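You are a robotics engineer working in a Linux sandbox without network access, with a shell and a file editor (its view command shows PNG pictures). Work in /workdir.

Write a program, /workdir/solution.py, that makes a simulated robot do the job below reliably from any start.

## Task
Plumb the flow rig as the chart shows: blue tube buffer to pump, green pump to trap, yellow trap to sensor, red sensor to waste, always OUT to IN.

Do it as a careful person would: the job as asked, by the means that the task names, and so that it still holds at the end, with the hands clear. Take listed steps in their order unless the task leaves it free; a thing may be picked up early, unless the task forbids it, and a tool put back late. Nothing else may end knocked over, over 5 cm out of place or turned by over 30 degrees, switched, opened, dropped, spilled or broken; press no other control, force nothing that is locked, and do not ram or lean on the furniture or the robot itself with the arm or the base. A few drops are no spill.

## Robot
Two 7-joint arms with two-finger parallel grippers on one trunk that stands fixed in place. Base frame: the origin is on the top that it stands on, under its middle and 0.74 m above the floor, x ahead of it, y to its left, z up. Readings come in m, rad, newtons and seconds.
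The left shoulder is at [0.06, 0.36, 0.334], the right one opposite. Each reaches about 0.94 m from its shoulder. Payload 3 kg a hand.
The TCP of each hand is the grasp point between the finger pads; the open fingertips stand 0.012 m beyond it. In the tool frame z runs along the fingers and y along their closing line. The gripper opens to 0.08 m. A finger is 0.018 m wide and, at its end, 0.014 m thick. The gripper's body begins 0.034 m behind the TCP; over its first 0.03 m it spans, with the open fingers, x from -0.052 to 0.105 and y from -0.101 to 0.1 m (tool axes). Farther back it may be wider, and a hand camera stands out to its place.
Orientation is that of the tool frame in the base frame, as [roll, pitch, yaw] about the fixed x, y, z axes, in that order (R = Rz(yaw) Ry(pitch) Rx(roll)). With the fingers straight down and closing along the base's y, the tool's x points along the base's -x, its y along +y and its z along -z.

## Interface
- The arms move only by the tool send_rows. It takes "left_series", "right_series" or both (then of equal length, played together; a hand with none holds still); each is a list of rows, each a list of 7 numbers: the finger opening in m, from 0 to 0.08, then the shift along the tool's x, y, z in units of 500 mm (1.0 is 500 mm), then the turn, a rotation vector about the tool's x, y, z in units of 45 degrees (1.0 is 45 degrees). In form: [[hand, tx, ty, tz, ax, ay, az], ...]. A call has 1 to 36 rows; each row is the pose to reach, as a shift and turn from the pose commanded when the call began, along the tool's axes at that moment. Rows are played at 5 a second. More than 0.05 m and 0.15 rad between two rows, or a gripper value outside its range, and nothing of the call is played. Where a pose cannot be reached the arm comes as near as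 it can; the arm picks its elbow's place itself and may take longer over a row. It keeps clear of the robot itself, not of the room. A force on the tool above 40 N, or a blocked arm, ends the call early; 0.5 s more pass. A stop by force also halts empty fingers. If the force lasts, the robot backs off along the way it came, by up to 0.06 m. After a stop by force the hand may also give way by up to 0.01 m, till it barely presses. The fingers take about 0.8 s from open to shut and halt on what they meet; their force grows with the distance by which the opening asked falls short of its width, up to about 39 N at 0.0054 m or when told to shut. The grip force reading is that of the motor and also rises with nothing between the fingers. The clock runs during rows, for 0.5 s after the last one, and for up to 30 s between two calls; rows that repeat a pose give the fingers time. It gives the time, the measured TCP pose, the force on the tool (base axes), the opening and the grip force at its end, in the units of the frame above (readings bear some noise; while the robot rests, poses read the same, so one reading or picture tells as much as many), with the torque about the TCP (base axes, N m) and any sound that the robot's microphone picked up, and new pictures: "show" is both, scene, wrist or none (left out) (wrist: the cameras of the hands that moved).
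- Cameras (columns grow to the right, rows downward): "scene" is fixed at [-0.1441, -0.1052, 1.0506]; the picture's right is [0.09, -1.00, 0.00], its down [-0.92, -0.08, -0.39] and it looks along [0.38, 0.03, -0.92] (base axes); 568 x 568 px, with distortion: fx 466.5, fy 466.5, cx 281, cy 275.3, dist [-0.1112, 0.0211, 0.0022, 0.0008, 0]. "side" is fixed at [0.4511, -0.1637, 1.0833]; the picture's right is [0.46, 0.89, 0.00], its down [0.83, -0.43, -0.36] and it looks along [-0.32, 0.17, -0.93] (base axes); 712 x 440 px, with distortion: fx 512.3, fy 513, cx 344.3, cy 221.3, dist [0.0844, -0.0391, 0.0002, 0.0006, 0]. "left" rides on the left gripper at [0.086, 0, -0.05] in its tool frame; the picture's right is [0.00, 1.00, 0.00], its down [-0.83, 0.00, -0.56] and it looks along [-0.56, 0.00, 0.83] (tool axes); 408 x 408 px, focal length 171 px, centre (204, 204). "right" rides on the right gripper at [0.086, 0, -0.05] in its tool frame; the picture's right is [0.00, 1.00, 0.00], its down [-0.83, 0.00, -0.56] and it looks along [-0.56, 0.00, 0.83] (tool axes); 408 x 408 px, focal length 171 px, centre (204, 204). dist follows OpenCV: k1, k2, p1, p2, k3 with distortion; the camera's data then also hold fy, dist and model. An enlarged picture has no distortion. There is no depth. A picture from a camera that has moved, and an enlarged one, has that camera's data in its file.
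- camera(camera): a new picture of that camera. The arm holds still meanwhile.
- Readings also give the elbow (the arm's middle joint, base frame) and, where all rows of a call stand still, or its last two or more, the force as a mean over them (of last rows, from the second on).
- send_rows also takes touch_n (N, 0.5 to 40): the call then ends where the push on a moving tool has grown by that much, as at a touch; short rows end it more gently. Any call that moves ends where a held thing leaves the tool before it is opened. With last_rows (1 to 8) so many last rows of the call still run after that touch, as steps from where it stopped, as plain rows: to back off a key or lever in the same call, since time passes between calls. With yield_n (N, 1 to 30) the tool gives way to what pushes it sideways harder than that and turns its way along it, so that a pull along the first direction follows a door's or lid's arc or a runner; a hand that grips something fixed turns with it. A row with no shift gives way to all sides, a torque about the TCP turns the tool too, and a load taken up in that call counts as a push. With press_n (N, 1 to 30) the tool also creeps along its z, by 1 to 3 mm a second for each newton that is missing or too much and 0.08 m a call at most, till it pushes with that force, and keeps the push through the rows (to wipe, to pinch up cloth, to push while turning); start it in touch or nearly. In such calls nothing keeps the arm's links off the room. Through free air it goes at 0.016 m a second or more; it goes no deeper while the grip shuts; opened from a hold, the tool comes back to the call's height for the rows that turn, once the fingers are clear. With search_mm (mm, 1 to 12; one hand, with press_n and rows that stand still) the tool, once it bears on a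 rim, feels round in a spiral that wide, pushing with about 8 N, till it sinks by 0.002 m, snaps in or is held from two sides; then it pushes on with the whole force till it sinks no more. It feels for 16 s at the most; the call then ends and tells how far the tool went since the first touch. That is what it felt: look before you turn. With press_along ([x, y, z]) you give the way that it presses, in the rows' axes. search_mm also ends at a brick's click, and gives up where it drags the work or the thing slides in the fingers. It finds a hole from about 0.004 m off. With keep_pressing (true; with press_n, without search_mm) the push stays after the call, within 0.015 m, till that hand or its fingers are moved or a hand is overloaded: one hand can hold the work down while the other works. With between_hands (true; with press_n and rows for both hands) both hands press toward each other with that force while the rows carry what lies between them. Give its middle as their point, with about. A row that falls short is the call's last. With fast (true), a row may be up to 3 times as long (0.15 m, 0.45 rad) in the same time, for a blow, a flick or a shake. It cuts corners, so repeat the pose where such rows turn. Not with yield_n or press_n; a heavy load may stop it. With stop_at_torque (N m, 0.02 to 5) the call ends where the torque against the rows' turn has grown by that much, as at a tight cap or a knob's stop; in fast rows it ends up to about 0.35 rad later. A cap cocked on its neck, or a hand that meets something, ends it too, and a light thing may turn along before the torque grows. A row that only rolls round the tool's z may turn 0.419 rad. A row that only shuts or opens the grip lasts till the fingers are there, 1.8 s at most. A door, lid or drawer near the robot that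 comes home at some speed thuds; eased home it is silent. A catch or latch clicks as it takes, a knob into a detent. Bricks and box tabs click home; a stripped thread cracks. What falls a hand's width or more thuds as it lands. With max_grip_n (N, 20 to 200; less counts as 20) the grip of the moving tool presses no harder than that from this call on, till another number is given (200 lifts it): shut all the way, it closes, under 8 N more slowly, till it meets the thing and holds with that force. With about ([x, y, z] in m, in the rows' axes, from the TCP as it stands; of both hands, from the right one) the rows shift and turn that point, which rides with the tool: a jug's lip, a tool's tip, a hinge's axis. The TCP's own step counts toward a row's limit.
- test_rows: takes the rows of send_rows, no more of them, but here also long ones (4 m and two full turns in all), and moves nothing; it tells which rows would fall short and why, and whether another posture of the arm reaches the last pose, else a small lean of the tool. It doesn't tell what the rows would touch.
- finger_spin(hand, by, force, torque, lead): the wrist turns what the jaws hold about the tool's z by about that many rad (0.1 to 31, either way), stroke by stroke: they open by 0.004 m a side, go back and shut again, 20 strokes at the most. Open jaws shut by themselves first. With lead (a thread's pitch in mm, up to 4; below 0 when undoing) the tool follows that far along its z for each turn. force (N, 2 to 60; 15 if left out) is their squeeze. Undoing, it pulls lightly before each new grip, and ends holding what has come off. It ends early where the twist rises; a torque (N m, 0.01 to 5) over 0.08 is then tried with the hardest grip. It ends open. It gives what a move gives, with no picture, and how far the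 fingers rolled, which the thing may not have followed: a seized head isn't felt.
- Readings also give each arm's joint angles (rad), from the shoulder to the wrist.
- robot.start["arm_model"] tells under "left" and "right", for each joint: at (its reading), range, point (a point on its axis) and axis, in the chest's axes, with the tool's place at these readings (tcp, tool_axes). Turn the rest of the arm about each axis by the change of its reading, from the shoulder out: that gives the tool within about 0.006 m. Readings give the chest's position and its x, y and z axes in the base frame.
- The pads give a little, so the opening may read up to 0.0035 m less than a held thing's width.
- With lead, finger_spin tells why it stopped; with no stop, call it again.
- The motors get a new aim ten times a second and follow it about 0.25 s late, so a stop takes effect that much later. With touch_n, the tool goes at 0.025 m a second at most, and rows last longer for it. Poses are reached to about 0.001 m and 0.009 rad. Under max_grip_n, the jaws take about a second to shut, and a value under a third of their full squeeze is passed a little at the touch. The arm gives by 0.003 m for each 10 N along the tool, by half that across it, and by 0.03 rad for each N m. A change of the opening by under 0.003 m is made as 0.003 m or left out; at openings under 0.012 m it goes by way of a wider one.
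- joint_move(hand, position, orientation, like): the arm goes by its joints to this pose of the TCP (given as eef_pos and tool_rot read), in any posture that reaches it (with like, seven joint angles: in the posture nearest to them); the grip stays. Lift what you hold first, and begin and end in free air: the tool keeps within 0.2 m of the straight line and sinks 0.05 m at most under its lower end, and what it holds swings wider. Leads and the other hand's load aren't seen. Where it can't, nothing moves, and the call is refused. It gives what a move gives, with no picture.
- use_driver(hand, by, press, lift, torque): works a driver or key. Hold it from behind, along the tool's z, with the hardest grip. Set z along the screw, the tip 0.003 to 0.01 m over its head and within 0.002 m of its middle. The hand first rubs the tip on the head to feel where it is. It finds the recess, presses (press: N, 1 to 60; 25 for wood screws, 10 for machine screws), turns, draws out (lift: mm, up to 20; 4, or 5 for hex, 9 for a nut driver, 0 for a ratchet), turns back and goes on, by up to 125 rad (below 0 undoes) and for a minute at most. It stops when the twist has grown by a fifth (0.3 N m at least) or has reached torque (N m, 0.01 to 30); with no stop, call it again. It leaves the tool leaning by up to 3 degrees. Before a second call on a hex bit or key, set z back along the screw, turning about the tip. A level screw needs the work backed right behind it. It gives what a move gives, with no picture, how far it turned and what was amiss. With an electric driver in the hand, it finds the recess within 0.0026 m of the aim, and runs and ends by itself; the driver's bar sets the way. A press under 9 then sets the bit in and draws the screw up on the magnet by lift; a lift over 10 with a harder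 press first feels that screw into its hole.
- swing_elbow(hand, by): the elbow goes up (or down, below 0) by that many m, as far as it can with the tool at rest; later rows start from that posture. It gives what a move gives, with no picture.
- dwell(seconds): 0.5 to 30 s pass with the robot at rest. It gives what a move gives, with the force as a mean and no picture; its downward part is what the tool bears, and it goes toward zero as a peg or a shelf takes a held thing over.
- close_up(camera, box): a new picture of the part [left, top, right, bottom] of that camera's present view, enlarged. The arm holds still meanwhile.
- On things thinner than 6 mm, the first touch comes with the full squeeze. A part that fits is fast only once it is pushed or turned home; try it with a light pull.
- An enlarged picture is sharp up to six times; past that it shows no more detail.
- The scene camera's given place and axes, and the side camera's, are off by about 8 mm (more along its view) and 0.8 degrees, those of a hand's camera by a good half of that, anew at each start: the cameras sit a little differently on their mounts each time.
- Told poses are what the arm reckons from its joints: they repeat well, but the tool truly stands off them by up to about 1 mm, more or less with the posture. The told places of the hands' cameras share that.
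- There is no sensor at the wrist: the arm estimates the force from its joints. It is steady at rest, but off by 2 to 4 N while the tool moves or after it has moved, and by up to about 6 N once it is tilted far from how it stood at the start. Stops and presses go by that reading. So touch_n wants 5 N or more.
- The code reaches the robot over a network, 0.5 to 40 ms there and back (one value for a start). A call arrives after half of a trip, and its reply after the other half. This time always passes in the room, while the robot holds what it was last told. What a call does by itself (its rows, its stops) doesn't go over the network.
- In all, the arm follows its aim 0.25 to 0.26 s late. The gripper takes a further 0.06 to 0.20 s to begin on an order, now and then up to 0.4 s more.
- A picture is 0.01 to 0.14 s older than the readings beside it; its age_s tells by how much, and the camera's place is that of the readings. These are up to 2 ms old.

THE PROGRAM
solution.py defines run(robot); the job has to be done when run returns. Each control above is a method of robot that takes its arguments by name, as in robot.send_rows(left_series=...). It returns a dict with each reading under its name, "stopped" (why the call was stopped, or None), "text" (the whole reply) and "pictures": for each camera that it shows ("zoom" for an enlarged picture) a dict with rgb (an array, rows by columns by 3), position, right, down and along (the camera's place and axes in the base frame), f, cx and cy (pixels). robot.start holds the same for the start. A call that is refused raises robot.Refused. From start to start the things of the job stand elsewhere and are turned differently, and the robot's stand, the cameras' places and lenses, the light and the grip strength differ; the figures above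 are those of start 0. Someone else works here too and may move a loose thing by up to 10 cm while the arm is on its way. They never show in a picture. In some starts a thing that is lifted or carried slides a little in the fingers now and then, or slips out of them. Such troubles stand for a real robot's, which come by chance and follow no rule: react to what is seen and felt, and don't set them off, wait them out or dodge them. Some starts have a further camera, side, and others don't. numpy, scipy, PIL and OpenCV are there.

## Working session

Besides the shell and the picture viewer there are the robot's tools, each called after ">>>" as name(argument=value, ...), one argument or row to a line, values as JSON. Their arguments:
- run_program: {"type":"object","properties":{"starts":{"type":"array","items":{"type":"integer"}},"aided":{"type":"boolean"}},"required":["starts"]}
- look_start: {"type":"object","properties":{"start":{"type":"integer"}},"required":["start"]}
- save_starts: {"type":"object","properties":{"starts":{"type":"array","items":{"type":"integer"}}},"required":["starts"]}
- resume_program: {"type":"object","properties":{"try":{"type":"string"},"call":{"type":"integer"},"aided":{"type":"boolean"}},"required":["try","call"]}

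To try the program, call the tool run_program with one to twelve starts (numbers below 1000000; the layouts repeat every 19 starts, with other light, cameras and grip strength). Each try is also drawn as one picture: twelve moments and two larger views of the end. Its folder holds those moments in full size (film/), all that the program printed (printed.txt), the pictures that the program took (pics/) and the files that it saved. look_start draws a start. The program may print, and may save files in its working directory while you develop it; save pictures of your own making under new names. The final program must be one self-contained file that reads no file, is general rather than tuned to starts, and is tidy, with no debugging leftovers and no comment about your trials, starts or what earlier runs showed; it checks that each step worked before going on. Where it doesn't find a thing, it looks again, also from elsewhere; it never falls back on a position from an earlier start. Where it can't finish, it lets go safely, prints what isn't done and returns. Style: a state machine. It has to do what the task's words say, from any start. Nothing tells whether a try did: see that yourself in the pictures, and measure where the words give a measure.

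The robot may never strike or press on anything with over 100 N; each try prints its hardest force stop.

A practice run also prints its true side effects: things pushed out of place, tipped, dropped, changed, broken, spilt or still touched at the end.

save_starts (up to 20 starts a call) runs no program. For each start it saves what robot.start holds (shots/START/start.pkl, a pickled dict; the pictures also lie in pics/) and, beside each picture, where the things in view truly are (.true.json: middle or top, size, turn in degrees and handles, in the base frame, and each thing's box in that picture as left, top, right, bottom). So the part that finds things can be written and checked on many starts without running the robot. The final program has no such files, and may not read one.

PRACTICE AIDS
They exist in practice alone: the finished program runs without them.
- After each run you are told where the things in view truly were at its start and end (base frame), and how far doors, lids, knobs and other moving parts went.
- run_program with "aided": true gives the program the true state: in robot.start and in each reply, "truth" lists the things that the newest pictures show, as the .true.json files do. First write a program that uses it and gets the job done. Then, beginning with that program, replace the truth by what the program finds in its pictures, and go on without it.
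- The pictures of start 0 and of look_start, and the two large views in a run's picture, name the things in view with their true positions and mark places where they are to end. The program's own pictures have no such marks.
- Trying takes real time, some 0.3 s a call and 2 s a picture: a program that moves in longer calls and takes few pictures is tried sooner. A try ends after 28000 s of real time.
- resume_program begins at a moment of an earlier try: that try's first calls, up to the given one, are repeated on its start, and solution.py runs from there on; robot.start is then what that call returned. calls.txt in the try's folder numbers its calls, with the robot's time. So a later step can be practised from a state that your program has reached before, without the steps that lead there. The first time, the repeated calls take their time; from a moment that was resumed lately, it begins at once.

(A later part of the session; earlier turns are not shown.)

```bash
cd /workdir && cat src/b_see.py
```

```text
# ---------------------------------------------------------------------------------------------
# Seeing
# ---------------------------------------------------------------------------------------------

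class View:
    """A picture of a hand's camera, with that camera's place corrected for its mount."""

    def __init__(self, picture, tool, mount, white):
        self.rgb = np.asarray(picture["rgb"], np.float32) / (255.0 * np.float32(white))
        self.grey = self.rgb.mean(axis=2)
        self.hsv = cv2.cvtColor(cv2.GaussianBlur(self.rgb, (0, 0), 0.7) + 0.01, cv2.COLOR_RGB2HSV)
        self.paints = {colour: self.paint(*spec) for colour, spec in PAINTS.items()}
        self.hidden = np.zeros_like(self.grey)
        self.focal = picture["f"]
        self.middle = np.array([picture["cx"], picture["cy"]]) - 0.5
        self.tool = tool
        self.told_origin = np.array(picture["position"])
        self.told_axes = np.array([picture["right"], picture["down"], picture["along"]])
        self.remount(mount)

    def remount(self, mount):
        """mount: the camera's shift and turn (rad) from its told place, in the tool's axes."""
        self.origin = self.told_origin + self.tool @ mount[:3]
        self.axes = self.told_axes @ Rotation.from_rotvec(self.tool @ mount[3:]).as_matrix().T

    def paint(self, hue, tolerance, none, full):
        near = np.clip((tolerance - np.abs(wrap(self.hsv[..., 0] - hue))) / 5.0 + 0.5, 0, 1)
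        return near * np.clip((self.hsv[..., 1] - none) / (full - none), 0, 1)

    def hide(self, corners):
        """Disregard what lies behind or within the convex body with these corners."""
        pixels = np.clip(self.project(corners), -1e4, 1e4).astype(np.int32)
        cv2.fillConvexPoly(self.hidden, cv2.convexHull(pixels), 1.0)
        for paint in self.paints.values():
            paint[self.hidden > 0] = 0.0

    def covered(self, colour):
        """Where something else may hide a thing of this colour."""
        others = [paint for name, paint in self.paints.items() if name != colour]
        return np.max(others + [self.hidden], axis=0)

    def project(self, points):
        local = (points - self.origin) @ self.axes.T
        return self.middle + self.focal * local[..., :2] / np.maximum(local[..., 2:], 1e-3)

    def rays(self, pixels):
        flat = (pixels - self.middle) / self.focal
        return np.concatenate([flat, np.ones_like(flat[..., :1])], axis=-1) @ self.axes

    def pixel_size(self, points):
        return (points - self.origin) @ self.axes[2] / self.focal

    def shows(self, point, margin=0):
        pixel = self.project(point)
        return bool(np.all(pixel > margin) and np.all(pixel < len(self.grey) - 1 - margin))

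    def sample(self, image, points, outside=0.0):
        """The image's values where a two-dimensional array of points appears."""
        where = np.clip(self.project(points), -1e4, 1e4).astype(np.float32)
        return cv2.remap(image, where, None, cv2.INTER_LINEAR, borderValue=outside)


def white_of(picture):
    """The colour cast of a camera, from a picture that shows mostly grey and white things."""
    rgb = cv2.blur(np.asarray(picture["rgb"], np.float32), (5, 5)).reshape(-1, 3)
    rgb = rgb[(rgb.min(axis=1) > 30) & (rgb.max(axis=1) < 245)]
    return np.median(rgb / rgb.mean(axis=1, keepdims=True), axis=0) if len(rgb) else np.ones(3)


def find_rig(view):
    """The rig's rough place, by the light and dark pattern of its front; None if it isn't seen."""
    grey = cv2.GaussianBlur(view.grey, (0, 0), 1.0)
    middles = np.array([Rig.module_y(module) for module in MODULES])
    across = (middles[:, None] + MODULE_WIDTH * np.array([-0.42, 0.0, 0.42])).ravel()
    ends = (middles[0] + MODULE_WIDTH / 2 + 0.012) * np.array([1, -1])
    groups = [(1.0, grid([0.0], across, [0.058])), (1.0, grid([0.007], across, [MODULE_HEIGHT])),
              (1.0, grid([0.0], middles, [0.02, 0.035])), (0.4, grid([0.0], across, [BAND_HEIGHT])),
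              (0.3, grid([0.0], middles[1:] + MODULE_PITCH / 2, [0.04, 0.06, 0.08])),
              (0.5, grid([0.0], [Rig.port_y(port) for port in PORTS], [PORT_HEIGHT])),
              (0.6, grid([0.0], ends, [0.04, 0.06, 0.08])), (0.6, grid([-0.01], middles, [0.0]))]
    points = np.concatenate([group.reshape(-1, 3) for _, group in groups])
    light = np.concatenate([np.full(group.size // 3, value) for value, group in groups])
    light = unit(light - light.mean())
    places = grid(np.arange(0.18, 0.42, 0.003), np.arange(-0.18, 0.18, 0.004), [0.0])
    places = places.reshape(-1, 1, 3)
    best, found = 0.6, None
    for yaw in np.arange(-20.0, 20.1, 1.0):
        seen = view.sample(grey, places + points @ attitude(yaw).T, float(grey.mean()))
        seen -= seen.mean(axis=1, keepdims=True)
        score = seen @ light / (np.linalg.norm(seen, axis=1) + 0.02)
        if score.max() > best:
            best, found = score.max(), Rig(*places[score.argmax(), 0], yaw)
    return found


def match_ports(view, rig, slack):
    """The pixels of the empty ports that the view shows within slack of their expected places."""
    step, half = 0.0004, 27
    radius = step * np.linalg.norm(grid(*[np.arange(-half, half + 1)] * 2), axis=-1)
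    model = np.select([radius < PORT_HOLE, radius < PORT_RING], [0.2, 0.6], 1.0)
    model = cv2.GaussianBlur(model.astype(np.float32), (0, 0), 1.2)
    reach = int(slack / step)
    span = step * np.arange(-half - reach, half + reach + 1)
    patch = grid([0.0], span, span)[0] @ rig.axes.T
    scores = {port: cv2.matchTemplate(view.sample(view.grey, rig.mouth(port) + patch), model,
                                      cv2.TM_CCOEFF_NORMED)
              for port in PORTS if view.shows(rig.mouth(port))}
    matches = {}
    for port, score in scores.items():
        i, j = np.unravel_index(score.argmax(), score.shape)
        if score[i, j] < 0.85 or min(i, j) < 1 or max(i, j) >= 2 * reach:
            continue
        fine = [0.5 * (a - c) / min(a - 2 * b + c, -1e-9)
                for a, b, c in (score[i - 1:i + 2, j], score[i, j - 1:j + 2])]
        shift = step * (np.array([i, j]) + fine - reach)
        matches[port] = view.project(rig.mouth(port) + rig.axes[:, 1:] @ shift)
    return matches


def calibrate(views, rig):
    """The camera's mount and the rig's place that best explain the ports in all the views.

    Returns None if too few ports are seen or if they don't agree."""
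    state = np.r_[np.zeros(6), rig.pose]
    spread = np.array([0.005] * 3 + [0.008] * 3 + [0.05, 0.05, 0.0001, 10.0])
    expected = state.copy()

    def errors(guess):
        placed, parts = Rig(*guess[6:]), [0.2 * (guess - expected) / spread]
        for view, found in zip(views, matches):
            view.remount(guess[:6])
            for port, pixel in found.items():
                mouth = placed.mouth(port)
                parts.append((view.project(mouth) - pixel) * view.pixel_size(mouth) * 1000)
        return np.concatenate(parts)

    for slack in (0.024, 0.008, 0.003):
        matches = [match_ports(view, Rig(*state[6:]), slack) for view in views]
        if sum(len(found) >= 2 for found in matches) < 3:
            return None
        state = least_squares(errors, state, loss="soft_l1", f_scale=0.3, x_scale=spread).x
        miss = np.abs(errors(state)[len(state):])
    return (state[:6], Rig(*state[6:])) if np.median(miss) < 0.5 else None


def outline_distance(view, connector, pixels):
    """How far the pixels lie outside the outline of the connector's coloured parts."""
    distances = []
    for part in (COLLAR, RELIEF, (RELIEF[0] - 0.008, RELIEF[0], TUBE_RADIUS)):
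        rims = view.project(connector.rims(*part))
        hull = rims[cv2.convexHull(rims.astype(np.float32), returnPoints=False)[:, 0]]
        edges = np.roll(hull, -1, axis=0) - hull + 1e-9
        normals = unit(edges[:, ::-1] * [1, -1])
        distances.append((pixels @ normals.T - (hull * normals).sum(axis=1)).max(axis=1))
    return np.min(distances, axis=0)


def fit_connector(views, colour, guess, spread, rounds=2):
    """Move a guessed connector till its outline covers its colour in all the views.

    spread: how far it may be off along its axis, sideways, upward, in heading and in pitch."""
    frame = attitude(heading_of(guess.axis), pitch_of(guess.axis))
    spread, state = np.array([*spread, 0.0002]), np.zeros(6)  # the last one swells the outline
    views = [view for view in views if view.shows(guess.centre, 5)]

    def moved(change):
        change = change * spread
        return Connector(guess.centre + frame @ change[:3], frame @ attitude(*change[3:5])[:, 0])

    def cover(change, view, pixels):
        outside = outline_distance(view, moved(change), pixels) * view.pixel_size(guess.centre)
        return 0.5 - 0.5 * np.tanh((outside - (change[5] - 0.5) * spread[5]) / 0.0006)

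    def errors(change):
        return np.concatenate([change] + [0.3 * (cover(change, view, pixels) - seen) * weight
                                          for view, pixels, seen, weight in patches])

    if not views:
        return Connector(guess.centre, guess.axis, 0.0)
    for _ in range(rounds):
        patches, connector = [], moved(state)
        for view in views:
            size = view.pixel_size(guess.centre)
            pixels = view.project(connector.centre) + grid(
                *[np.arange(-0.026, 0.026, 0.0007) / size] * 2).reshape(-1, 2)
            keep = (outline_distance(view, connector, pixels) * size < 0.004) & np.all(
                (pixels > 0) & (pixels < len(view.grey) - 1), axis=1)
            where = pixels[None, keep].astype(np.float32)
            seen, other = (cv2.remap(image, where, None, cv2.INTER_LINEAR)[0]
                           for image in (view.paints[colour], view.covered(colour)))
            patches.append((view, pixels[keep], seen, 1.0 - other))
        state = least_squares(errors, state, max_nfev=12, ftol=1e-3, xtol=1e-3).x
    connector, overlaps = moved(state), []
    for view, pixels, seen, weight in patches:
        model = cover(state, view, pixels)
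        overlaps.append((np.minimum(model, seen) * weight).sum()
                        / max((np.maximum(model, seen) * weight).sum(), 1.0))
    connector.quality = float(np.mean(overlaps))
    return connector


def connector_stencil(heading, step):
    """Weights that favour a connector with that heading on a map of one colour."""
    span = step * np.arange(-int(0.028 / step), int(0.028 / step) + 1)
    along, side, _ = np.moveaxis(grid(span, span, [0.0])[:, :, 0] @ attitude(heading), -1, 0)
    side = np.abs(side)
    beside = (along > COLLAR[0] + 0.001) & (along < COLLAR[1] - 0.001)
    behind = (along > RELIEF[0] - 0.005) & (along < COLLAR[0] - 0.002)
    ahead = (along > COLLAR[1] + 0.002) & (along < COLLAR[1] + 0.007)
    parts = ((0.5, beside & (side < 0.003)), (0.4, beside & (side > 0.003) & (side < 0.0058)),
             (0.1, behind & (side < 0.002)), (-0.4, beside & (side > 0.0085) & (side < 0.011)),
             (-0.3, behind & (side > 0.0055) & (side < 0.009)), (-0.3, ahead & (side < 0.004)))
    return sum(weight * part / part.sum() for weight, part in parts).astype(np.float32)


def spot_connectors(views, colour, rig, y_range, heights, least):
    """Rough places of the connectors of one colour in front of the rig, the likeliest first."""
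    step = 0.0012
    xs, ys = np.arange(-rig.origin[0] - 0.02, 0.0, step), np.arange(*y_range, step)
    headings = np.arange(0.0, 360.0, 15.0)
    stencils = [connector_stencil(heading, step) for heading in headings]
    others = [view.covered(colour) for view in views]
    best = np.zeros((len(xs), len(ys)), np.float32)
    best_height, best_heading = best.copy(), best.copy()
    for height in heights:
        points = rig.to_base(grid(xs, ys, [height])[:, :, 0])
        own = np.array([view.sample(view.paints[colour], points) for view in views])
        hidden = np.array([view.sample(other, points, 1.0) for view, other in zip(views, others)])
        solid = np.minimum((own + 0.8 * hidden).min(axis=0), own.max(axis=0) + 0.4 * hidden.min(0))
        if not solid.any():
            continue
        for heading, stencil in zip(headings, stencils):
            score = cv2.filter2D(solid, -1, stencil, borderType=cv2.BORDER_CONSTANT) - height
            better = score > best
            best[better] = score[better]
            best_height[better], best_heading[better] = height, heading
    found = []
    while best.max() > least and len(found) < 5:
        i, j = np.unravel_index(best.argmax(), best.shape)
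        found.append(Connector(rig.to_base([xs[i], ys[j], best_height[i, j]]),
                               attitude(rig.yaw + best_heading[i, j])[:, 0], float(best[i, j])))
        way = attitude(best_heading[i, j])[1::-1, 0] / step
        ends = [tuple(int(value) for value in [j, i] + along * way) for along in (-0.02, 0.006)]
        cv2.line(best, *ends, 0.0, int(0.018 / step))
    return found


def settled(connector):
    """The connector resting on the table, if it was measured to lie about that low."""
    axis = connector.axis if abs(pitch_of(connector.axis)) > 2.5 else connector.axis * [1, 1, 0]
    resting = Connector(connector.centre.copy(), unit(axis), connector.quality)
    resting.centre[2] -= resting.rims(*COLLAR)[:, 2].min()
    return resting if connector.centre[2] < resting.centre[2] + 0.0015 else connector


def measure_connectors(views, colour, rig, near):
    """The connectors of one colour near a place, measured in several views."""
    y = rig.to_rig(near)[1]
    heights = (0.0065, 0.011, 0.017, 0.024, 0.032, 0.040, PORT_HEIGHT)
    found = []
    for rough in spot_connectors(views, colour, rig, (y - 0.12, y + 0.12), heights, 0.45):
        fits = [fit_connector(views, colour, Connector(rough.centre, sign * rough.axis),
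                              (0.005, 0.005, 0.005, 15, 15)) for sign in (1, -1)]
        found.append(settled(max(fits, key=lambda fit: fit.quality)))
    kept = []
    for fit in sorted(found, key=lambda fit: -fit.quality):
        sight = unit(fit.centre - views[0].origin)
        apart = [np.linalg.norm(np.cross(fit.centre - one.centre, sight)) for one in kept]
        if fit.quality > 0.65 and min(apart, default=1.0) > 0.011:
            kept.append(fit)
    return kept[:2]


def measure_held(view, colour, expected):
    """The pose of a connector between the fingers, seen from behind; None if it doesn't show.

    Slid and pitched versions of the expected pose are scored by the edges at its three rims."""
    smooth = cv2.GaussianBlur(view.rgb, (0, 0), 1.5)
    tint = cv2.cvtColor(np.float32([[[PAINTS[colour][0], 1, 1]]]), cv2.COLOR_HSV2RGB)[0, 0]
    tint = unit(tint - tint.mean())
    rear, front, radius = COLLAR[0] + 0.001, COLLAR[1] - 0.0005, COLLAR[2] - 0.0002  # chamfered
    face, side = expected.place([rear, 0.0, 0.0]), expected.axes[:, 1]
    sight = unit(face - view.origin)
    slides = grid(np.linspace(-0.009, 0.009, 7), np.linspace(-0.0012, 0.0012, 7),
                  np.linspace(-0.01, 0.01, 51)).reshape(-1, 3)
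    faces = face + slides @ np.array([sight, side, np.cross(sight, side)])
    best, found = 1.35, None
    for pitch in range(-40, 51, 2):
        axes = expected.axes @ attitude(0.0, pitch)
        outward = CIRCLE @ axes[:, 1:].T

        def edge(along, size):
            """The colours just inside a rim, and their step to those just outside."""
            middles = faces[:, None] + (along - rear) * axes[:, 0]
            inside, outside = (view.sample(smooth, middles + (size + offset) * outward)
                               for offset in (-0.0003, 0.0003))
            return inside, inside - outside

        inside, step = edge(rear, radius)
        score = np.tanh(np.linalg.norm(step, axis=2) / 0.06) * np.clip(inside @ tint / 0.08, 0, 1)
        step = edge(RELIEF[0] + 0.0007, RELIEF[2] - 0.0001)[1]
        score += np.tanh(np.linalg.norm(step, axis=2) / 0.03)
        to_camera = unit(view.origin - face - (front - rear) * axes[:, 0] - radius * outward)
        in_sight = np.clip((to_camera * outward).sum(axis=1) / 0.08, 0, 1)
        score += 1.5 * in_sight * (np.tanh(edge(front, radius)[1] @ tint / 0.04) - 0.55)
        score = score.mean(axis=1) - 0.002 * abs(pitch) - 12.5 * np.abs(slides[:, 0])
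        if score.max() > best:
            best, found = score.max(), Pose(faces[score.argmax()] - rear * axes[:, 0], axes)
    return found if found and stray_share(view, colour, found) < 0.08 else None


def stray_share(view, colour, pose):
    """How much of the thick coloured thing between the fingers lies outside a connector's pose."""
    size = view.pixel_size(pose.position)
    disc = cv2.getStructuringElement(cv2.MORPH_ELLIPSE, (int(0.0045 / size) * 2 + 1,) * 2)
    coloured = (view.paints[colour] > 0.4).astype(np.uint8)
    pixels = np.argwhere(cv2.morphologyEx(coloured, cv2.MORPH_OPEN, disc, borderValue=0))[::7, ::-1]
    pixels = pixels[np.abs(pixels[:, 0] - view.project(pose.position)[0]) * size < COLLAR[2]]
    outside = outline_distance(view, Connector(pose.position, pose.axes[:, 0]), pixels) * size
    return np.count_nonzero(outside > 0.0012) / max(len(pixels), 1)


def nose_points(views, colour, rig, near):
    """Points (x, y, z, radius) on the white noses of the connectors of one colour near a place."""
    y = rig.to_rig(near)[1]
    found = spot_connectors(views, colour, rig, (y - 0.12, y + 0.12), (0.0065, 0.011), 0.6)
    points = [np.r_[point, NOSE[2]] for one in found for point in one.at([0.014, 0.018])]
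    return np.reshape(points, (-1, 4))


def tube_points(views, colour, rig):
    """Points (x, y, z, radius) on the middle line of a tube, as the first view shows it."""
    ridges, gaps = [], []
    for view in views:
        depth = cv2.distanceTransform((view.paints[colour] > 0.5).astype(np.uint8), cv2.DIST_L2, 5)
        ridge = (depth > 1.5) & (depth > cv2.dilate(depth, np.ones((5, 5))) - 0.8)
        gap = cv2.distanceTransform((~ridge).astype(np.uint8), cv2.DIST_L2, 5)
        ridges.append((ridge, depth))
        gaps.append(np.where(view.covered(colour) > 0.5, np.minimum(gap, 2.5), gap))
    first, (ridge, depth) = views[0], ridges[0]
    rows, columns = np.nonzero(ridge)
    rays = first.rays(np.stack([columns, rows], axis=1).astype(float))
    down = rays[:, 2] < -0.2
    rays, widths = rays[down][:20000], depth[rows, columns][down][:20000]
    if not len(rays):
        return np.zeros((0, 4))
    heights = np.arange(TUBE_RADIUS, 0.08, 0.001)
    points = first.origin + rays[:, None] * ((heights - first.origin[2]) / rays[:, 2:])[..., None]
    miss = sum(np.minimum(view.sample(gap, points, 3.5), 8.0)
               for view, gap in zip(views[1:], gaps[1:])) / max(len(views) - 1, 1)
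    level = (miss + 25.0 * heights).argmin(axis=1)
    index = np.arange(len(level))
    points, miss = points[index, level], miss[index, level]
    radii = np.clip(widths * first.pixel_size(points), TUBE_RADIUS, COLLAR[2])
    cloud = np.c_[points, radii][(miss < 4.0) & (rig.to_rig(points)[:, 0] < 0.0)]
    _, cell = np.unique(np.round(cloud[:, :2] / 0.002), axis=0, return_inverse=True)
    cell = cell.ravel()
    return np.array([np.median(cloud[cell == k], axis=0) for k in np.unique(cell)]).reshape(-1, 4)


def trace_tube(connector, cloud, length=0.15, step=0.006):
    """Follow a tube back from its connector: a list of (distance, point, way to the connector)."""
    point, way, trace = connector.at(RELIEF[0]), -connector.axis, []
    for distance in np.arange(-RELIEF[0] + step, length, step):
        ahead = point + step * way
        near = cloud[np.linalg.norm((cloud[:, :3] - ahead) * [1, 1, 0.4], axis=1) < 0.0045, :3]
        if len(near):
            way = unit(way + unit(np.median(near, axis=0) - point))
            point = point + step * way
            trace.append((distance, point, -way))
        elif distance - (trace[-1][0] if trace else -RELIEF[0]) > 3.5 * step:
            break
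        else:
            point = ahead
    return trace
```

```bash
cd /workdir && cat src/c_plan.py src/d_move.py
```

```text
# ---------------------------------------------------------------------------------------------
# Planning grips
# ---------------------------------------------------------------------------------------------

PLUG_SPOT = -0.007  # where along a connector it is held for plugging
MOST_LEAN = 36.0
SHOULDER = np.array([0.06, 0.36, 0.334])  # the left one
HOVER = 0.04
PAD_HALF, PAD_TIP, PAD_THICKNESS = 0.009, 0.012, 0.014
WRIST_BACK = 0.21  # from the tool's point to the wrist
# Level shifts, forward and sideways, at which the fingers may come down beside a hanging tube.
SIDESTEPS = grid(0.008 * np.arange(-4, 5), 0.006 * np.arange(-5, 6), [0.0]).reshape(-1, 3)

# Points on the underside of the hand's body, its sensor box, its camera and the wrist (tool axes).
_ACROSS = np.linspace(-0.1, 0.1, 21)
_ROUND = np.array([attitude(yaw)[:, 0] for yaw in range(0, 360, 30)])
HAND_BODY = np.concatenate([points.reshape(-1, 3) for points in (
    grid([-0.019, 0.0, 0.019], _ACROSS, [-0.034]), grid([-0.03, 0.03], _ACROSS[::2], [-0.07]),
    grid([-0.052], [-0.016, 0.0, 0.016], [-0.049, -0.086]),
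    grid([0.0975], [-0.02, 0.0, 0.02], [-0.055]), grid([0.074, 0.109], [-0.02, 0.02], [-0.07]),
    0.045 * _ROUND - 0.107 * UP, 0.055 * _ROUND - 0.16 * UP, 0.075 * _ROUND - WRIST_BACK * UP)])


def hand_points(pose, opening):
    sides = np.array([-1.0, 1.0])
    faces = np.outer(sides, opening / 2 + np.array([0, PAD_THICKNESS])).ravel()
    tips = grid(PAD_HALF * sides, faces, [PAD_TIP, -0.005])
    roots = grid(0.011 * sides, sides * (opening / 2 + 0.026), [-0.03])
    return pose.place(np.concatenate([tips.reshape(-1, 3), roots.reshape(-1, 3), HAND_BODY]))


def lowest_height(axes):
    """The height of the tool's point at which the fingertips just clear the table."""
    return PAD_TIP * abs(axes[2, 2]) + PAD_HALF * abs(axes[2, 0]) + 0.0008


def trunk_gap(pose, side):
    """How much room the trunk leaves the wrist of the arm on that side, up to what is ample."""
    x, y, _ = pose.drawn_back(WRIST_BACK).position
    return min(x + 0.6 * max(abs(side * y + 0.03) - 0.05, 0.0), 0.15)


def strain(pose, side):
    """The cost of a pose that brings the wrist close to trunk or shoulder, or turns it far."""
    wrist = pose.drawn_back(WRIST_BACK).position * [1, side, 1]
    yaw = abs(heading_of(-pose.axes[:, 0]))
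    return (15.0 * (0.15 - trunk_gap(pose, side)) + 20.0 * max(0.115 - wrist[0], 0.0)
            + 60.0 * max(0.29 - np.linalg.norm(wrist - SHOULDER), 0.0)
            + 0.025 * max(yaw - 35.0, 0.0))


def intrusion(points, radii, half_x, half_y, bottom):
    """How far balls at these points (tool axes) reach into a box that comes down to bottom."""
    x, y, z = np.moveaxis(points, -1, 0)
    inside = np.minimum.reduce([half_x - np.abs(x), half_y - np.abs(y), bottom - z]) + radii
    return inside.max(axis=-1, initial=0.0)


@dataclass
class Grip:
    """A way to take hold of a connector, or of its tube at the distance -spot behind it."""
    connector: Connector
    spot: float
    point: np.ndarray
    pose: Pose
    opening: float
    held: Pose  # of the connector in the tool's frame, once the jaws have turned it into line
    cost: float = 0.0
    fit_to_plug: bool = False
    presses: int = 0
    sidestep: np.ndarray = field(default_factory=lambda: np.zeros(3))

    @property
    def crest(self):
        """The height at which the fingertips pass over what is to be gripped."""
        return self.point[2] + (COLLAR[2] if self.on_collar else RELIEF[2]) + 0.0015

    @property
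    def way_in(self):
        """Poses that lead down at the sidestep, level to above the grip, and down to it."""
        rise = self.crest + lowest_height(self.pose.axes) - self.pose.position[2]
        near = self.pose.drawn_back(rise / -self.pose.axes[2, 2])
        slide = [near.shifted(self.sidestep), near] if self.sidestep.any() else []
        return [self.pose.drawn_back(HOVER).shifted(self.sidestep), *slide, self.pose]

    @property
    def on_collar(self):
        return self.spot > RELIEF[0]

    @property
    def facing(self):
        """Whether the nose points away from the camera, as it must for plugging."""
        return self.held.axes[0, 0] < 0

    @property
    def lean(self):
        """How far the fingers point toward the nose; that keeps the hand off the rig's bottles."""
        return pitch_of(self.held.axes[:, 0])

    @property
    def by_the_rim(self):
        """Whether the collar has slid so far forward that a push would pull it from the jaws."""
        return self.held.inverse().position[0] < COLLAR[0] - 0.003

    @property
    def widths(self):
        """The least and the most that the jaws read when they hold this and nothing else."""
        return 0.009 if self.on_collar else 0.0015, 0.0135 if self.spot > -0.03 else 0.0075


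def make_grip(connector, spot, point, way, yaw, tilt, lift):
    """The grip at a point where connector or tube runs along way, the hand turned by yaw."""
    axes = tool_axes(yaw, tilt)
    pose = Pose(np.r_[point[:2], max(point[2] + lift, lowest_height(axes))], axes)
    heading = yaw if abs(wrap(yaw - heading_of(way))) < 90 else yaw + 180
    lying = Pose(point, attitude(heading, pitch_of(way) if spot > RELIEF[0] else 0.0))
    skew = np.radians(wrap(heading - heading_of(way)))
    width = 2 * COLLAR[2] if spot > RELIEF[0] - PAD_HALF else 2 * RELIEF[2]
    opening = width / np.cos(skew) + 2 * PAD_HALF * abs(np.tan(skew)) + 0.008
    held = pose.inverse() @ lying.shifted(-spot * lying.axes[:, 0])
    return Grip(connector, spot, point, pose, opening, held, 1.4 * abs(skew))


def plan_way_in(grip, cloud, rig, plugged):
    """Choose the grip's sidestep. Returns the cost of the tubes that the hand meets on its way.

    A tube that hangs well above the connector is nudged aside by the fingers' outsides."""
    points, radii = grip.pose.inverse().place(cloud[:, :3]), cloud[:, 3]
    fingers = np.array([PAD_HALF + 0.001, grip.opening / 2 + PAD_THICKNESS + 0.001, PAD_TIP])
    body = max(intrusion(points, radii, 0.02, 0.1, -0.034),
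               intrusion(points - [0.092, 0.0, 0.0], radii, 0.02, 0.02, -0.055))
    lying = cloud[:, 2] < grip.crest + 0.005
    tips = intrusion(points[lying], radii[lying], *fingers)
    cost = 30 * min(body, 0.03) + 1500 * min(tips, 0.004)
    hanging = ~lying & (np.abs(points[:, :2]).max(axis=1) < 0.065)
    shifts = SIDESTEPS @ attitude(heading_of(-grip.pose.axes[:, 0])).T
    met = intrusion(points[hanging] - (shifts @ grip.pose.axes)[:, None], radii[hanging] + 0.001,
                    *fingers)
    price = 35 + 4000 * max(rig.to_rig(grip.point)[0] + 0.075, 0.0)  # dear where tubes begin
    costs = 1200 * np.minimum(met, 0.005) + price * np.linalg.norm(shifts, axis=1)
    for index in np.argsort(costs)[:12]:
        grip.sidestep = shifts[index]
        if all(rig.clearance(hand_points(pose, grip.opening), plugged) > 0.003
               for pose in grip.way_in[:-1]):
            return cost + costs[index]
    return np.inf


def room_at_port(grip, rig, port):
    """How far the hand stays off the rig when it pushes the connector home; 0 if it can't."""
    if not grip.facing or abs(grip.spot - PLUG_SPOT) > 0.004 or grip.lean > MOST_LEAN:
        return 0.0
    home = Pose(rig.seat(port).centre, rig.axes) @ grip.held.inverse()
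    return rig.clearance(home.place(HAND_BODY), ())


def possible_grips(connector, port, own_cloud, other_cloud, rig, plugged, side):
    """Every grip on this connector or its tube that keeps the hand off the rig, with its cost."""
    trace = trace_tube(connector, own_cloud)
    spots = [(spot, connector.at(spot), connector.axis)
             for spot in (PLUG_SPOT, -0.0105, -0.001, 0.005, -0.016)]
    spots += [(-distance, point, way) for distance, point, way in trace[1::2]]
    line = np.array(list(connector.at(np.arange(RELIEF[0], NOSE[1], 0.003)))
                    + [point for _, point, _ in trace])
    apart = np.linalg.norm((own_cloud[:, None, :3] - line) * [1, 1, 0.3], axis=2).min(axis=1)
    cloud = np.concatenate([own_cloud[apart > 0.006], other_cloud])
    grips = []
    for (spot, point, way), flip, skew in itertools.product(spots, (0, 180), range(-30, 31, 10)):
        yaw = wrap(heading_of(way) + flip + skew)
        manners = [(tilt, 0.007) for tilt in (-28.0, -15.0, 0.0, 13.0)]  # tilt and lift
        if spot > RELIEF[0]:
            manners += [(tilt, 0.009) for tilt in (7.0, 18.0, 22.0, 26.0, 30.0)] + [(0.0, 0.0103)]
        for tilt, lift in manners if abs(yaw) < 115 else ():
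            grip = make_grip(connector, spot, point, way, yaw, tilt, lift)
            room = rig.clearance(hand_points(grip.pose, grip.opening), plugged)
            if room < 0.003:
                continue
            spare = room_at_port(grip, rig, port) if lift < 0.01 else 0.0
            grip.fit_to_plug = spare > 0.004 and (spot == PLUG_SPOT or abs(skew) < 15)
            grip.cost += plan_way_in(grip, cloud, rig, plugged) + strain(grip.pose, side)
            grip.cost += 100 * max(0.007 - room, 0) + 0.004 * abs(tilt - 13.0) + (lift > 0.01)
            grip.cost += 40 * abs(spot - PLUG_SPOT) if grip.on_collar else 2.0 - 15 * spot
            grip.cost += 60 * max(0.0075 - spare, 0.0) + 0.08 * max(grip.lean - 27.0, 0.0)
            grip.cost += 1.2 * (not grip.fit_to_plug) + 1.5 * (not grip.facing)
            grips.append(grip)
    return [grip for grip in grips if grip.cost < np.inf]


# ---------------------------------------------------------------------------------------------
# Moving
# ---------------------------------------------------------------------------------------------

CAMERA_PLACE = np.array([0.086, 0.0, -0.05])
CAMERA_AXES = np.array([[0.0, 1.0, 0.0], [-0.827, 0.0, -0.563], [-0.563, 0.0, 0.827]])
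CAMERA_FOCAL, CAMERA_SIZE = 171.0, 408
PARK_JOINTS = [0.95, -0.26, -0.55, 1.75, -0.14, 1.62, 0.41]  # the shoulder turned out of the way
WORK_JOINTS = [1.2, -0.3, 0.0, 2.55, 0.0, 0.95, 1.1]  # the elbow on top
TRAVEL_HEIGHTS = (0.076, 0.1, 0.13, 0.17, 0.22)


class Setback(Exception):
    """A step didn't work; the message says how."""


class Arm:
    """One arm with its hand and camera. side is +1 for the left arm and -1 for the right."""

    def __init__(self, robot, readings, name, side):
        self.robot, self.readings, self.name, self.side = robot, readings, name, side
        self.opening = min(readings[name + "_width"], 0.08)
        self.mount, self.white, self.rig = np.zeros(6), None, None
        self.park_pose = Pose(np.array([0.52, 0.22 * side, 0.55]), tool_axes())
        self.ready_pose = Pose(np.array([0.25, -0.02 * side, 0.29]), tool_axes())
        self.heard, self.heard_pop = "", False

    @property
    def pose(self):
        turn = Rotation.from_euler("xyz", self.readings[self.name + "_tool_rot"])
        return Pose(np.array(self.readings[self.name + "_eef_pos"]), turn.as_matrix())

    @property
    def width(self):
        return self.readings[self.name + "_width"]

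    @property
    def twisted(self):
        """Whether upper arm or forearm has crept round so far that it may run out of travel."""
        joints = self.readings[self.name + "_joint angles"]
        return abs(joints[2]) > 0.6 or abs(joints[4]) > 1.5

    @property
    def load(self):
        return np.linalg.norm(self.readings[self.name + "_contact_force"])

    def note(self, reply):
        self.readings.update(reply)
        self.heard = str(reply.get("heard", ""))
        self.heard_pop |= "pop" in self.heard
        return reply

    def series(self, poses):
        back, rows = self.pose.inverse(), []
        for pose in poses:
            local = back @ pose
            turn = Rotation.from_matrix(local.axes).as_rotvec() / (np.pi / 4)
            rows.append([float(value) for value in (self.opening, *local.position / 0.5, *turn)])
        return {self.name + "_series": rows}

    def send(self, poses, **options):
        return self.note(self.robot.send_rows(**self.series(poses), **options))

    def path(self, goals, step):
        return [pose for start, goal in zip((self.pose, *goals), goals)
                for pose in start.towards(goal, step)]

    def move(self, *goals, step=0.04):
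        """Go through free air from goal to goal and come to rest at the last."""
        poses = self.path(goals, step) + [goals[-1]] * 2
        for first in range(0, len(poses), 36):
            stopped = self.send(poses[first:first + 36])["stopped"]
            if stopped:
                raise Setback(stopped)

    def haul(self, goals, limit):
        """Draw a tube slowly from goal to goal. If it catches, slacken it and return False."""
        poses, passed = self.path(goals, 0.02), [self.pose]
        while poses:
            stopped = self.send(poses[:36], touch_n=limit)["stopped"]
            count = np.argmin([self.miss(pose) for pose in poses[:36]]) + 1 if stopped else 36
            passed += poses[:count]
            if stopped and "as much as was asked" not in stopped:
                raise Setback(stopped)
            if stopped and self.load > limit - 1.5:
                self.move(*passed[:-4:-1][1:], step=0.01)
                return False
            poses = self.path(poses[count:], 0.025)
        self.move(goals[-1])
        return True

    def raise_whole(self, height):
        """Turn the whole arm about its shoulder, till the hand is that high; the wrist rests."""
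        shoulder = Pose(SHOULDER * [1, self.side, 1], np.eye(3))
        poses = [shoulder @ Pose(np.zeros(3), attitude(roll=-self.side * roll))
                 @ shoulder.inverse() @ self.pose for roll in range(0, 60, 4)]
        self.move(*[pose for pose in poses if pose.position[2] < height])

    def miss(self, goal):
        """How far the fingertips and the hand are from where they should be."""
        probes = np.array([[0.0, 0.0, 0.0], [0.0, 0.1, -0.03], [0.1, 0.0, -0.05]])
        return np.linalg.norm(self.pose.place(probes) - goal.place(probes), axis=1).max()

    def feel_to(self, *goals):
        """Go slowly from goal to goal, ending at a touch. Returns how far short the hand is."""
        poses = self.path(goals, max(0.005, self.miss(goals[-1]) / 30)) + [goals[-1]]
        self.send(poses[:36], touch_n=7.0)
        return np.linalg.norm(self.pose.position - goals[-1].position)

    def push(self, poses, direction, force=30, **options):
        """Go through the poses while pushing firmly that way. Returns whether something snapped."""
        along = (direction @ self.pose.axes).tolist()
        self.send(poses, press_n=force, press_along=along, **options)
        return "snap" in self.heard

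    def set_opening(self, opening):
        self.opening = opening
        self.send([self.pose] * 2)

    def can_reach(self, *poses):
        return "fall short" not in self.robot.test_rows(**self.series(poses))["text"]

    def swing_to(self, pose, joints):
        """Go by the joints to a pose high above the rig, into the posture nearest the given one."""
        turn = Rotation.from_matrix(pose.axes).as_euler("xyz")
        reply = self.note(self.robot.joint_move(hand=self.name, position=pose.position.tolist(),
                                                orientation=turn.tolist(), like=joints))
        if reply["stopped"] or self.miss(pose) > 0.02:
            raise Setback(reply["stopped"] or f"the {self.name} arm fell short")

    def look(self, points=None):
        """A picture from this hand's camera, enlarged about the points if any are given."""
        if points is None:
            picture = self.note(self.robot.camera(camera=self.name))["pictures"][self.name]
        else:
            local = self.pose.inverse().place(points) - CAMERA_PLACE - self.mount[:3]
            local = local @ CAMERA_AXES.T
            pixels = CAMERA_SIZE / 2 + CAMERA_FOCAL * local[:, :2] / np.maximum(local[:, 2:], 0.02)
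            pixels = np.clip(pixels, 0, CAMERA_SIZE)
            half = max(np.ptp(pixels, axis=0).max(), CAMERA_SIZE / 6) / 2
            middle = np.clip((pixels.min(0) + pixels.max(0)) / 2, half, CAMERA_SIZE - half)
            box = [int(value) for value in (*(middle - half), *(middle + half))]
            picture = self.note(self.robot.close_up(camera=self.name, box=box))["pictures"]["zoom"]
        if self.white is None:
            self.white = white_of(picture)
        return View(picture, self.pose.axes, self.mount, self.white)


def around(point, reach, height=0.0):
    """The corners of a box about a point."""
    return point + grid([-reach, reach], [-reach, reach], [-height, height]).reshape(-1, 3)
```

```bash
cd /workdir && sed -n 1,330p src/e_job.py
```

```text
# ---------------------------------------------------------------------------------------------
# The state machine
# ---------------------------------------------------------------------------------------------

MOST_LOOKS = 16  # for one port
MOST_INSPECTIONS = 12
MOST_SETBACKS = 30
PLUGGING_LIMIT = 0.145  # how far toward its own side an arm can plug
# Places (x, y, tilt) by way of which the left hand may travel; leaning back unwinds the arm.
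DETOURS = ([], [(0.215, -0.04, 8.0)], [(0.22, -0.04, -10.0)])
# How the left hand may turn and roll to get at a port, plainest first; the right one mirrors it.
APPROACHES = np.array([(0, 0), (0, 8), (0, -8), (0, 15), (0, -15), (0, 22), (0, -22), (-2, -15),
                       (-2, -22), (-3.5, -22), (-3.5, -28)])
# Turns and slopes about a port's mouth that free a connector which sticks half way.
ROCKING = [(0, 0), (0, 0), (0, 0), (0, 2), (0, 4), (0, 6), (0, 8), (0, 8), (3, 6), (3, 3), (0, 3),
           (-3, 3), (-3, 0), (0, -2), (0, -4), (0, -4), (0, -1)]


@dataclass
class Effort:
    """What has been tried for the port in hand."""
    port: Port
    looks: int = 0
    snags: int = 0
    rechecked: bool = False
    stuck: set = field(default_factory=set)  # arms that found no good grip as things lie
    too_short: set = field(default_factory=set)  # arms that didn't reach the port
    bad_grips: list = field(default_factory=list)
    used_spots: list = field(default_factory=list)


class Plumber:
    """Each state is a method that returns the next state; None ends the job."""

    def __init__(self, robot):
        self.robot = robot
        readings = dict(robot.start)
        self.arms = [Arm(robot, readings, "left", 1), Arm(robot, readings, "right", -1)]
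        self.arm = None  # the arm at work; the other one is parked
        self.plugged, self.given_up = set(), []
        self.effort = self.grip = self.overview = self.target = self.failed_state = None
        self.crept, self.reseated = [], []  # ports whose connector has crept out a little
        self.connectors, self.clouds = [], {}
        self.setbacks = self.inspections = 0
        self.verified = False

    def run(self):
        state = self.clear_the_way
        while state is not None and self.setbacks < MOST_SETBACKS + 5:
            try:
                state = state()
            except (Setback, self.robot.Refused) as setback:
                print(f"{state.__name__}: {setback}")
                self.setbacks += 1
                self.failed_state, state = state, self.recover
        missing = [str(port) for port in PORTS if port not in self.plugged]
        print("Not done: " + "; ".join(missing) if missing else "All four tubes are plugged in.")

    # --- getting about ------------------------------------------------------------------------

    @property
    def rig(self):
        return self.arm.rig

    @property
    def popped(self):
        """Whether a connector was heard to come out since the last inspection."""
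        return any(arm.heard_pop for arm in self.arms) and self.inspections < MOST_INSPECTIONS

    def other_arm(self):
        return self.arms[self.arm is self.arms[0]]

    def room(self, pose):
        """How far the hand and the connector in it would be from the rig at this pose."""
        if self.rig is None:
            return np.inf
        points = hand_points(pose, self.arm.opening)
        if self.holding() and self.grip.on_collar:
            points = np.r_[points, (pose @ self.grip.held).place([[NOSE[1], 0.0, -NOSE[2]]])]
        return self.rig.clearance(points, self.plugged)

    def slack(self, pose):
        """The length of tube to spare between the hand at this pose and the end that is plugged."""
        if not self.holding() or self.effort.port.partner not in self.plugged:
            return np.inf
        held, stub = min(self.grip.spot, RELIEF[0]), 0.03  # the tube leaves each hold straight
        tail = (pose @ self.grip.held).place([held - stub, 0.0, 0.0])
        root = self.rig.seat(self.effort.port.partner).at(RELIEF[0] - stub)
        return TUBE_LENGTH + held + RELIEF[0] - 2 * stub - np.linalg.norm(tail - root)

    def routes(self, goal):
        """Ways to the goal that pass over the tubes and clear the rig, the most direct first."""
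        here, side = self.arm.pose, self.arm.side
        gap = min(trunk_gap(here, side), trunk_gap(goal, side)) - 0.008
        margin = min(0.005, self.room(here), self.room(goal)) - 0.001
        spare = min(0.0, self.slack(here), self.slack(goal)) - 0.015
        if here.is_near(goal, 0.025, 20) and min(here.position[2], goal.position[2]) > 0.04:
            yield [goal]
        for detour in DETOURS:
            for height, slant in itertools.product(TRAVEL_HEIGHTS, (False, True)):
                start, end = (pose.drawn_back(rise / -pose.axes[2, 2]) if slant else
                              pose.shifted(rise * UP) for pose in (here, goal)
                              for rise in [max(height - pose.position[2], 0.0)])
                middle = [Pose(np.array([x, y * side, height]), tool_axes(0.0, tilt))
                          for x, y, tilt in detour]
                way = [here, start, *middle, end, goal]
                legs = [(a, b) for a, b in zip(way, way[1:]) if not a.is_near(b, 0.002, 0.5)]
                if all(self.room(pose) > margin and self.slack(pose) > spare
                       and trunk_gap(pose, side) > gap
                       for a, b in legs for pose in a.towards(b, 0.015)):
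                    yield [b for _, b in legs[:-1]] + [goal]
                    break

    def route(self, goal, *then):
        """A way to the goal that the arm can follow, also on through further poses; or None."""
        return next((way for way in self.routes(goal) if self.arm.can_reach(*way, *then)), None)

    def travel(self, goal):
        """Go to the goal, or as near to it as the arm comes."""
        way = self.route(goal) or [*self.routes(goal), None][0]
        if way is None:
            raise Setback("there is no clear way")
        self.follow(*way)

    def follow(self, *way):
        """Go along a way; with a tube in the hand, gently enough not to pull the others out."""
        if not (self.holding() and self.plugged):
            self.arm.move(*way, step=0.025 if self.holding() else 0.04)
        elif not self.arm.haul(way, min(6.0 + 1.5 * self.effort.snags ** 2, 30.0)):
            self.effort.snags += 1
            self.note_bad_grip()
            self.put_down()
            raise Setback("the tube is caught")

    def first_in_reach(self, options, approach):
        """The first option with a pose that the hand gets to by way of approach(option)."""
        failed = []
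        for option in options:
            if len(failed) < 40 and not any(option.pose.is_near(pose, 0.02, 3) for pose in failed):
                if self.route(approach(option), option.pose):
                    return option
                failed.append(option.pose)
        return None

    def come_up(self):
        """Bring the working hand up to its ready pose, in a posture with the elbow on top."""
        arm = self.arm
        if arm.miss(arm.ready_pose) > 0.01:
            self.travel(arm.ready_pose)
        if arm.pose.position[2] < 0.24:
            arm.raise_whole(0.31)
        if arm.pose.position[2] < 0.24:
            raise Setback("the hand doesn't come up")
        if arm.twisted or arm.miss(arm.ready_pose) > 0.01:
            arm.swing_to(arm.ready_pose, WORK_JOINTS)

    def put_arm_away(self):
        if self.arm is not None:
            self.come_up()
            self.arm.swing_to(self.arm.park_pose, PARK_JOINTS)
            self.arm = None

    def take_arm(self, arm):
        if arm is not self.arm:
            self.put_arm_away()
            self.arm = arm
            arm.swing_to(arm.ready_pose, WORK_JOINTS)

    def look(self, points=None):
        """A picture from the working hand, without the connectors that are plugged in."""
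        view = self.arm.look(points)
        for port in self.plugged:
            view.hide(self.rig.seat(port).rims(RELIEF[0], COLLAR[1], COLLAR[2] + 0.0015))
        return view

    def holding(self):
        return (self.grip is not None and self.arm.opening == 0.0
                and self.arm.width > self.grip.widths[0])

    def let_go(self):
        """Open the fingers a little and draw the hand back along them."""
        self.grip = None
        self.arm.set_opening(float(np.clip(self.arm.width + 0.011, 0.018, 0.08)))
        self.arm.move(self.arm.pose.drawn_back(0.024), step=0.012)

    def put_down(self):
        """Lower what the hand holds to just above the table, and let go of it."""
        if self.holding():
            self.arm.feel_to(self.arm.pose.at_height(0.028))
        self.grip = None
        self.arm.set_opening(max(self.arm.opening, 0.025))

    def back_off(self):
        """Get the hand out of a tight place, by the first of a few ways that is free."""
        here = self.arm.pose
        goals = [here.shifted(shift) for shift in (
            [0.015, 0.0, 0.025], [0.0, 0.0, 0.03], [-0.02, 0.0, 0.02], [-0.02, 0.0, 0.0],
            [0.0, -0.04 * np.sign(here.position[1]), 0.01])]
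        for goal in sorted(goals, key=lambda goal: -min(self.room(goal), 0.006)):
            if self.room(goal) > 0.0:
                with contextlib.suppress(Setback):
                    return self.arm.move(goal, step=0.015)

    def can_plug(self, arm):
        return (arm.side * self.rig.mouth(self.effort.port)[1] < PLUGGING_LIMIT
                and arm.name not in self.effort.too_short)

    # --- getting ready ------------------------------------------------------------------------

    def clear_the_way(self):
        """Park both hands high above the far side of the table."""
        for arm in sorted(self.arms, key=lambda arm: arm.side * arm.pose.position[1]):
            x, y, z = arm.pose.position
            arm.opening = 0.08
            arm.move(Pose(np.array([min(x, 0.54), y, max(z, 0.42)]), tool_axes()), arm.park_pose)
            arm.swing_to(arm.park_pose, PARK_JOINTS)
        return self.find_the_rig

    def find_the_rig(self):
        """With each hand: find the rig, then calibrate the camera on its ports."""
        for arm in self.arms:
            for y, tilt in ((0.0, 12.0), (-0.08, 5.0), (0.05, 20.0)):
                if arm.rig is None:
                    self.take_arm(arm)
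                    self.come_up()
                    arm.move(Pose(np.array([0.23, y * arm.side, 0.24]), tool_axes(0.0, tilt)))
                    self.calibrate_arm(arm, find_rig(arm.look()))
            if arm.rig is None:
                print(f"The {arm.name} camera doesn't find the rig.")
                return self.finish
        return self.choose_port

    def calibrate_arm(self, arm, rough):
        if rough is None:
            return
        arm.rig, views, side, result = rough, [], arm.side, None
        try:
            for y, z, yaw, tilt, roll in ((0.03, 0.11, -30, 10, 0), (-0.04, 0.11, 25, 10, 0),
                                          (-0.14, 0.11, 0, 20, 0), (-0.10, 0.16, 0, -10, 15)):
                self.travel(Pose(rough.to_base([-0.065, y * side, z]),
                                 tool_axes(rough.yaw + yaw * side, tilt, roll * side)))
                field_of_view = CAMERA_PLACE + around(UP, 0.82) @ CAMERA_AXES
                views.append(arm.look(arm.pose.place(field_of_view)))
            result = calibrate(views, rough)
        finally:
            arm.mount, arm.rig = result or (np.zeros(6), None)

    # --- finding a connector ------------------------------------------------------------------

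    def choose_port(self):
        """Take the tubes in their order; a port that was given up gets a second turn at the end."""
        waiting = [port for port in PORTS
                   if port not in self.plugged and self.given_up.count(port) < 2]
        if self.crept and not waiting:
            return self.reseat
        if self.popped or not (waiting or self.verified or self.inspections >= MOST_INSPECTIONS):
            return self.inspect
        if not waiting:
            return self.finish
        self.effort = Effort(min(waiting, key=self.given_up.count))
        return self.seek

    def lag(self, end, ends):
        """How far this end of the tube lies from the side that belongs to the port in hand.

        Each end goes to the port on its own side, so that the tube doesn't get twisted."""
        port = self.effort.port
        side = np.sign(self.rig.port_y(port) - self.rig.port_y(port.partner)) * self.rig.axes[:, 1]
        return max(other.centre @ side for other in ends) - end.centre @ side

    def seek(self):
        """Look over the whole table for a loose end of the right colour, and choose an arm."""
        effort, arm = self.effort, self.arm
        if self.popped:
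            return self.inspect
        if effort.looks >= MOST_LOOKS:
            self.given_up.append(effort.port)
            return self.choose_port
        arm.opening = 0.08
        if arm.twisted:
            self.come_up()
        y = (0.0, -0.1, 0.04)[effort.looks // 2 % 3] * arm.side
        self.travel(Pose(np.array([self.rig.origin[0] - 0.02, y, 0.24]), tool_axes(0.0, -20.0)))
        self.overview = self.look()
        loose = [port for port in (effort.port, effort.port.partner) if port not in self.plugged]
        ends = spot_connectors([self.overview], effort.port.colour, self.rig, (-0.4, 0.4),
                               (COLLAR[2],), 0.3)[:len(loose)]
        ends = [end for end in ends if end.quality > ends[0].quality - 0.25]
        if not ends:
            self.target = self.rig.to_base([-0.1, (0.0, 0.17, -0.17)[effort.looks % 3], 0.0])
            return self.survey
        if effort.looks == 0 and effort.port.partner not in self.given_up:
            # The farther port comes first: then the leading end tows the other one behind it.
            middle = np.mean([end.centre[1] for end in ends])
            effort.port = max(loose, key=lambda port: abs(self.rig.mouth(port)[1] - middle))
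        ends = sorted(ends, key=lambda end: self.lag(end, ends))
        end = ends[effort.looks // 4 % len(ends)]
        close = [one.centre for one in ends if np.linalg.norm(one.centre - end.centre) < 0.1]
        self.target = np.mean(close, axis=0)
        self.take_arm(min(self.arms, key=lambda arm: self.arm_cost(arm, end.centre)))
        return self.survey

    def arm_cost(self, arm, place):
        """Arms work best on the side away from them; the one that can plug is preferred."""
        ys = arm.side * np.array([place[1], self.rig.mouth(self.effort.port)[1]])
        return (10.0 * (arm.name in self.effort.stuck) + 2.0 * (not self.can_plug(arm))
                + 2.0 * strain(Pose(place + 0.008 * UP, tool_axes(0.0, 13.0)), arm.side)
                + 0.5 * (arm is not self.arm) + 8.0 * max(*ys, 0.03))

    def survey(self):
        """Measure the connectors and the tubes about the target from three sides."""
        effort, side, views = self.effort, self.arm.side, []
        effort.looks += 1
        self.arm.opening = 0.08
        x, y = self.rig.origin[0], -side * np.clip(-side * self.target[1], 0.0, 0.12)
        for place, tilt in (([x - 0.02, y, 0.18], -20.0),
                            ([x - 0.075, y + 0.08 * side, 0.16], -6.0),
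                            ([x - 0.075, y - 0.08 * side, 0.16], -6.0)):
            self.travel(Pose(np.array(place), tool_axes(0.0, tilt)))
            views.append(self.look(around(self.target - [0.02, 0.0, 0.0], 0.11)))
        self.connectors = measure_connectors(views, effort.port.colour, self.rig, self.target)
        self.clouds = {colour: np.r_[tube_points(views, colour, self.rig),
                                     nose_points(views, colour, self.rig, self.target)]
                       for colour in PAINTS}
        for port, connector in itertools.product((effort.port, effort.port.partner),
                                                 self.connectors):
            depth, beside = self.depth_in(port, connector)
            if beside < 0.003 and depth > NOSE[1] - NOSE[0] - 0.0015:
                self.plugged.add(port)
                return self.choose_port
```

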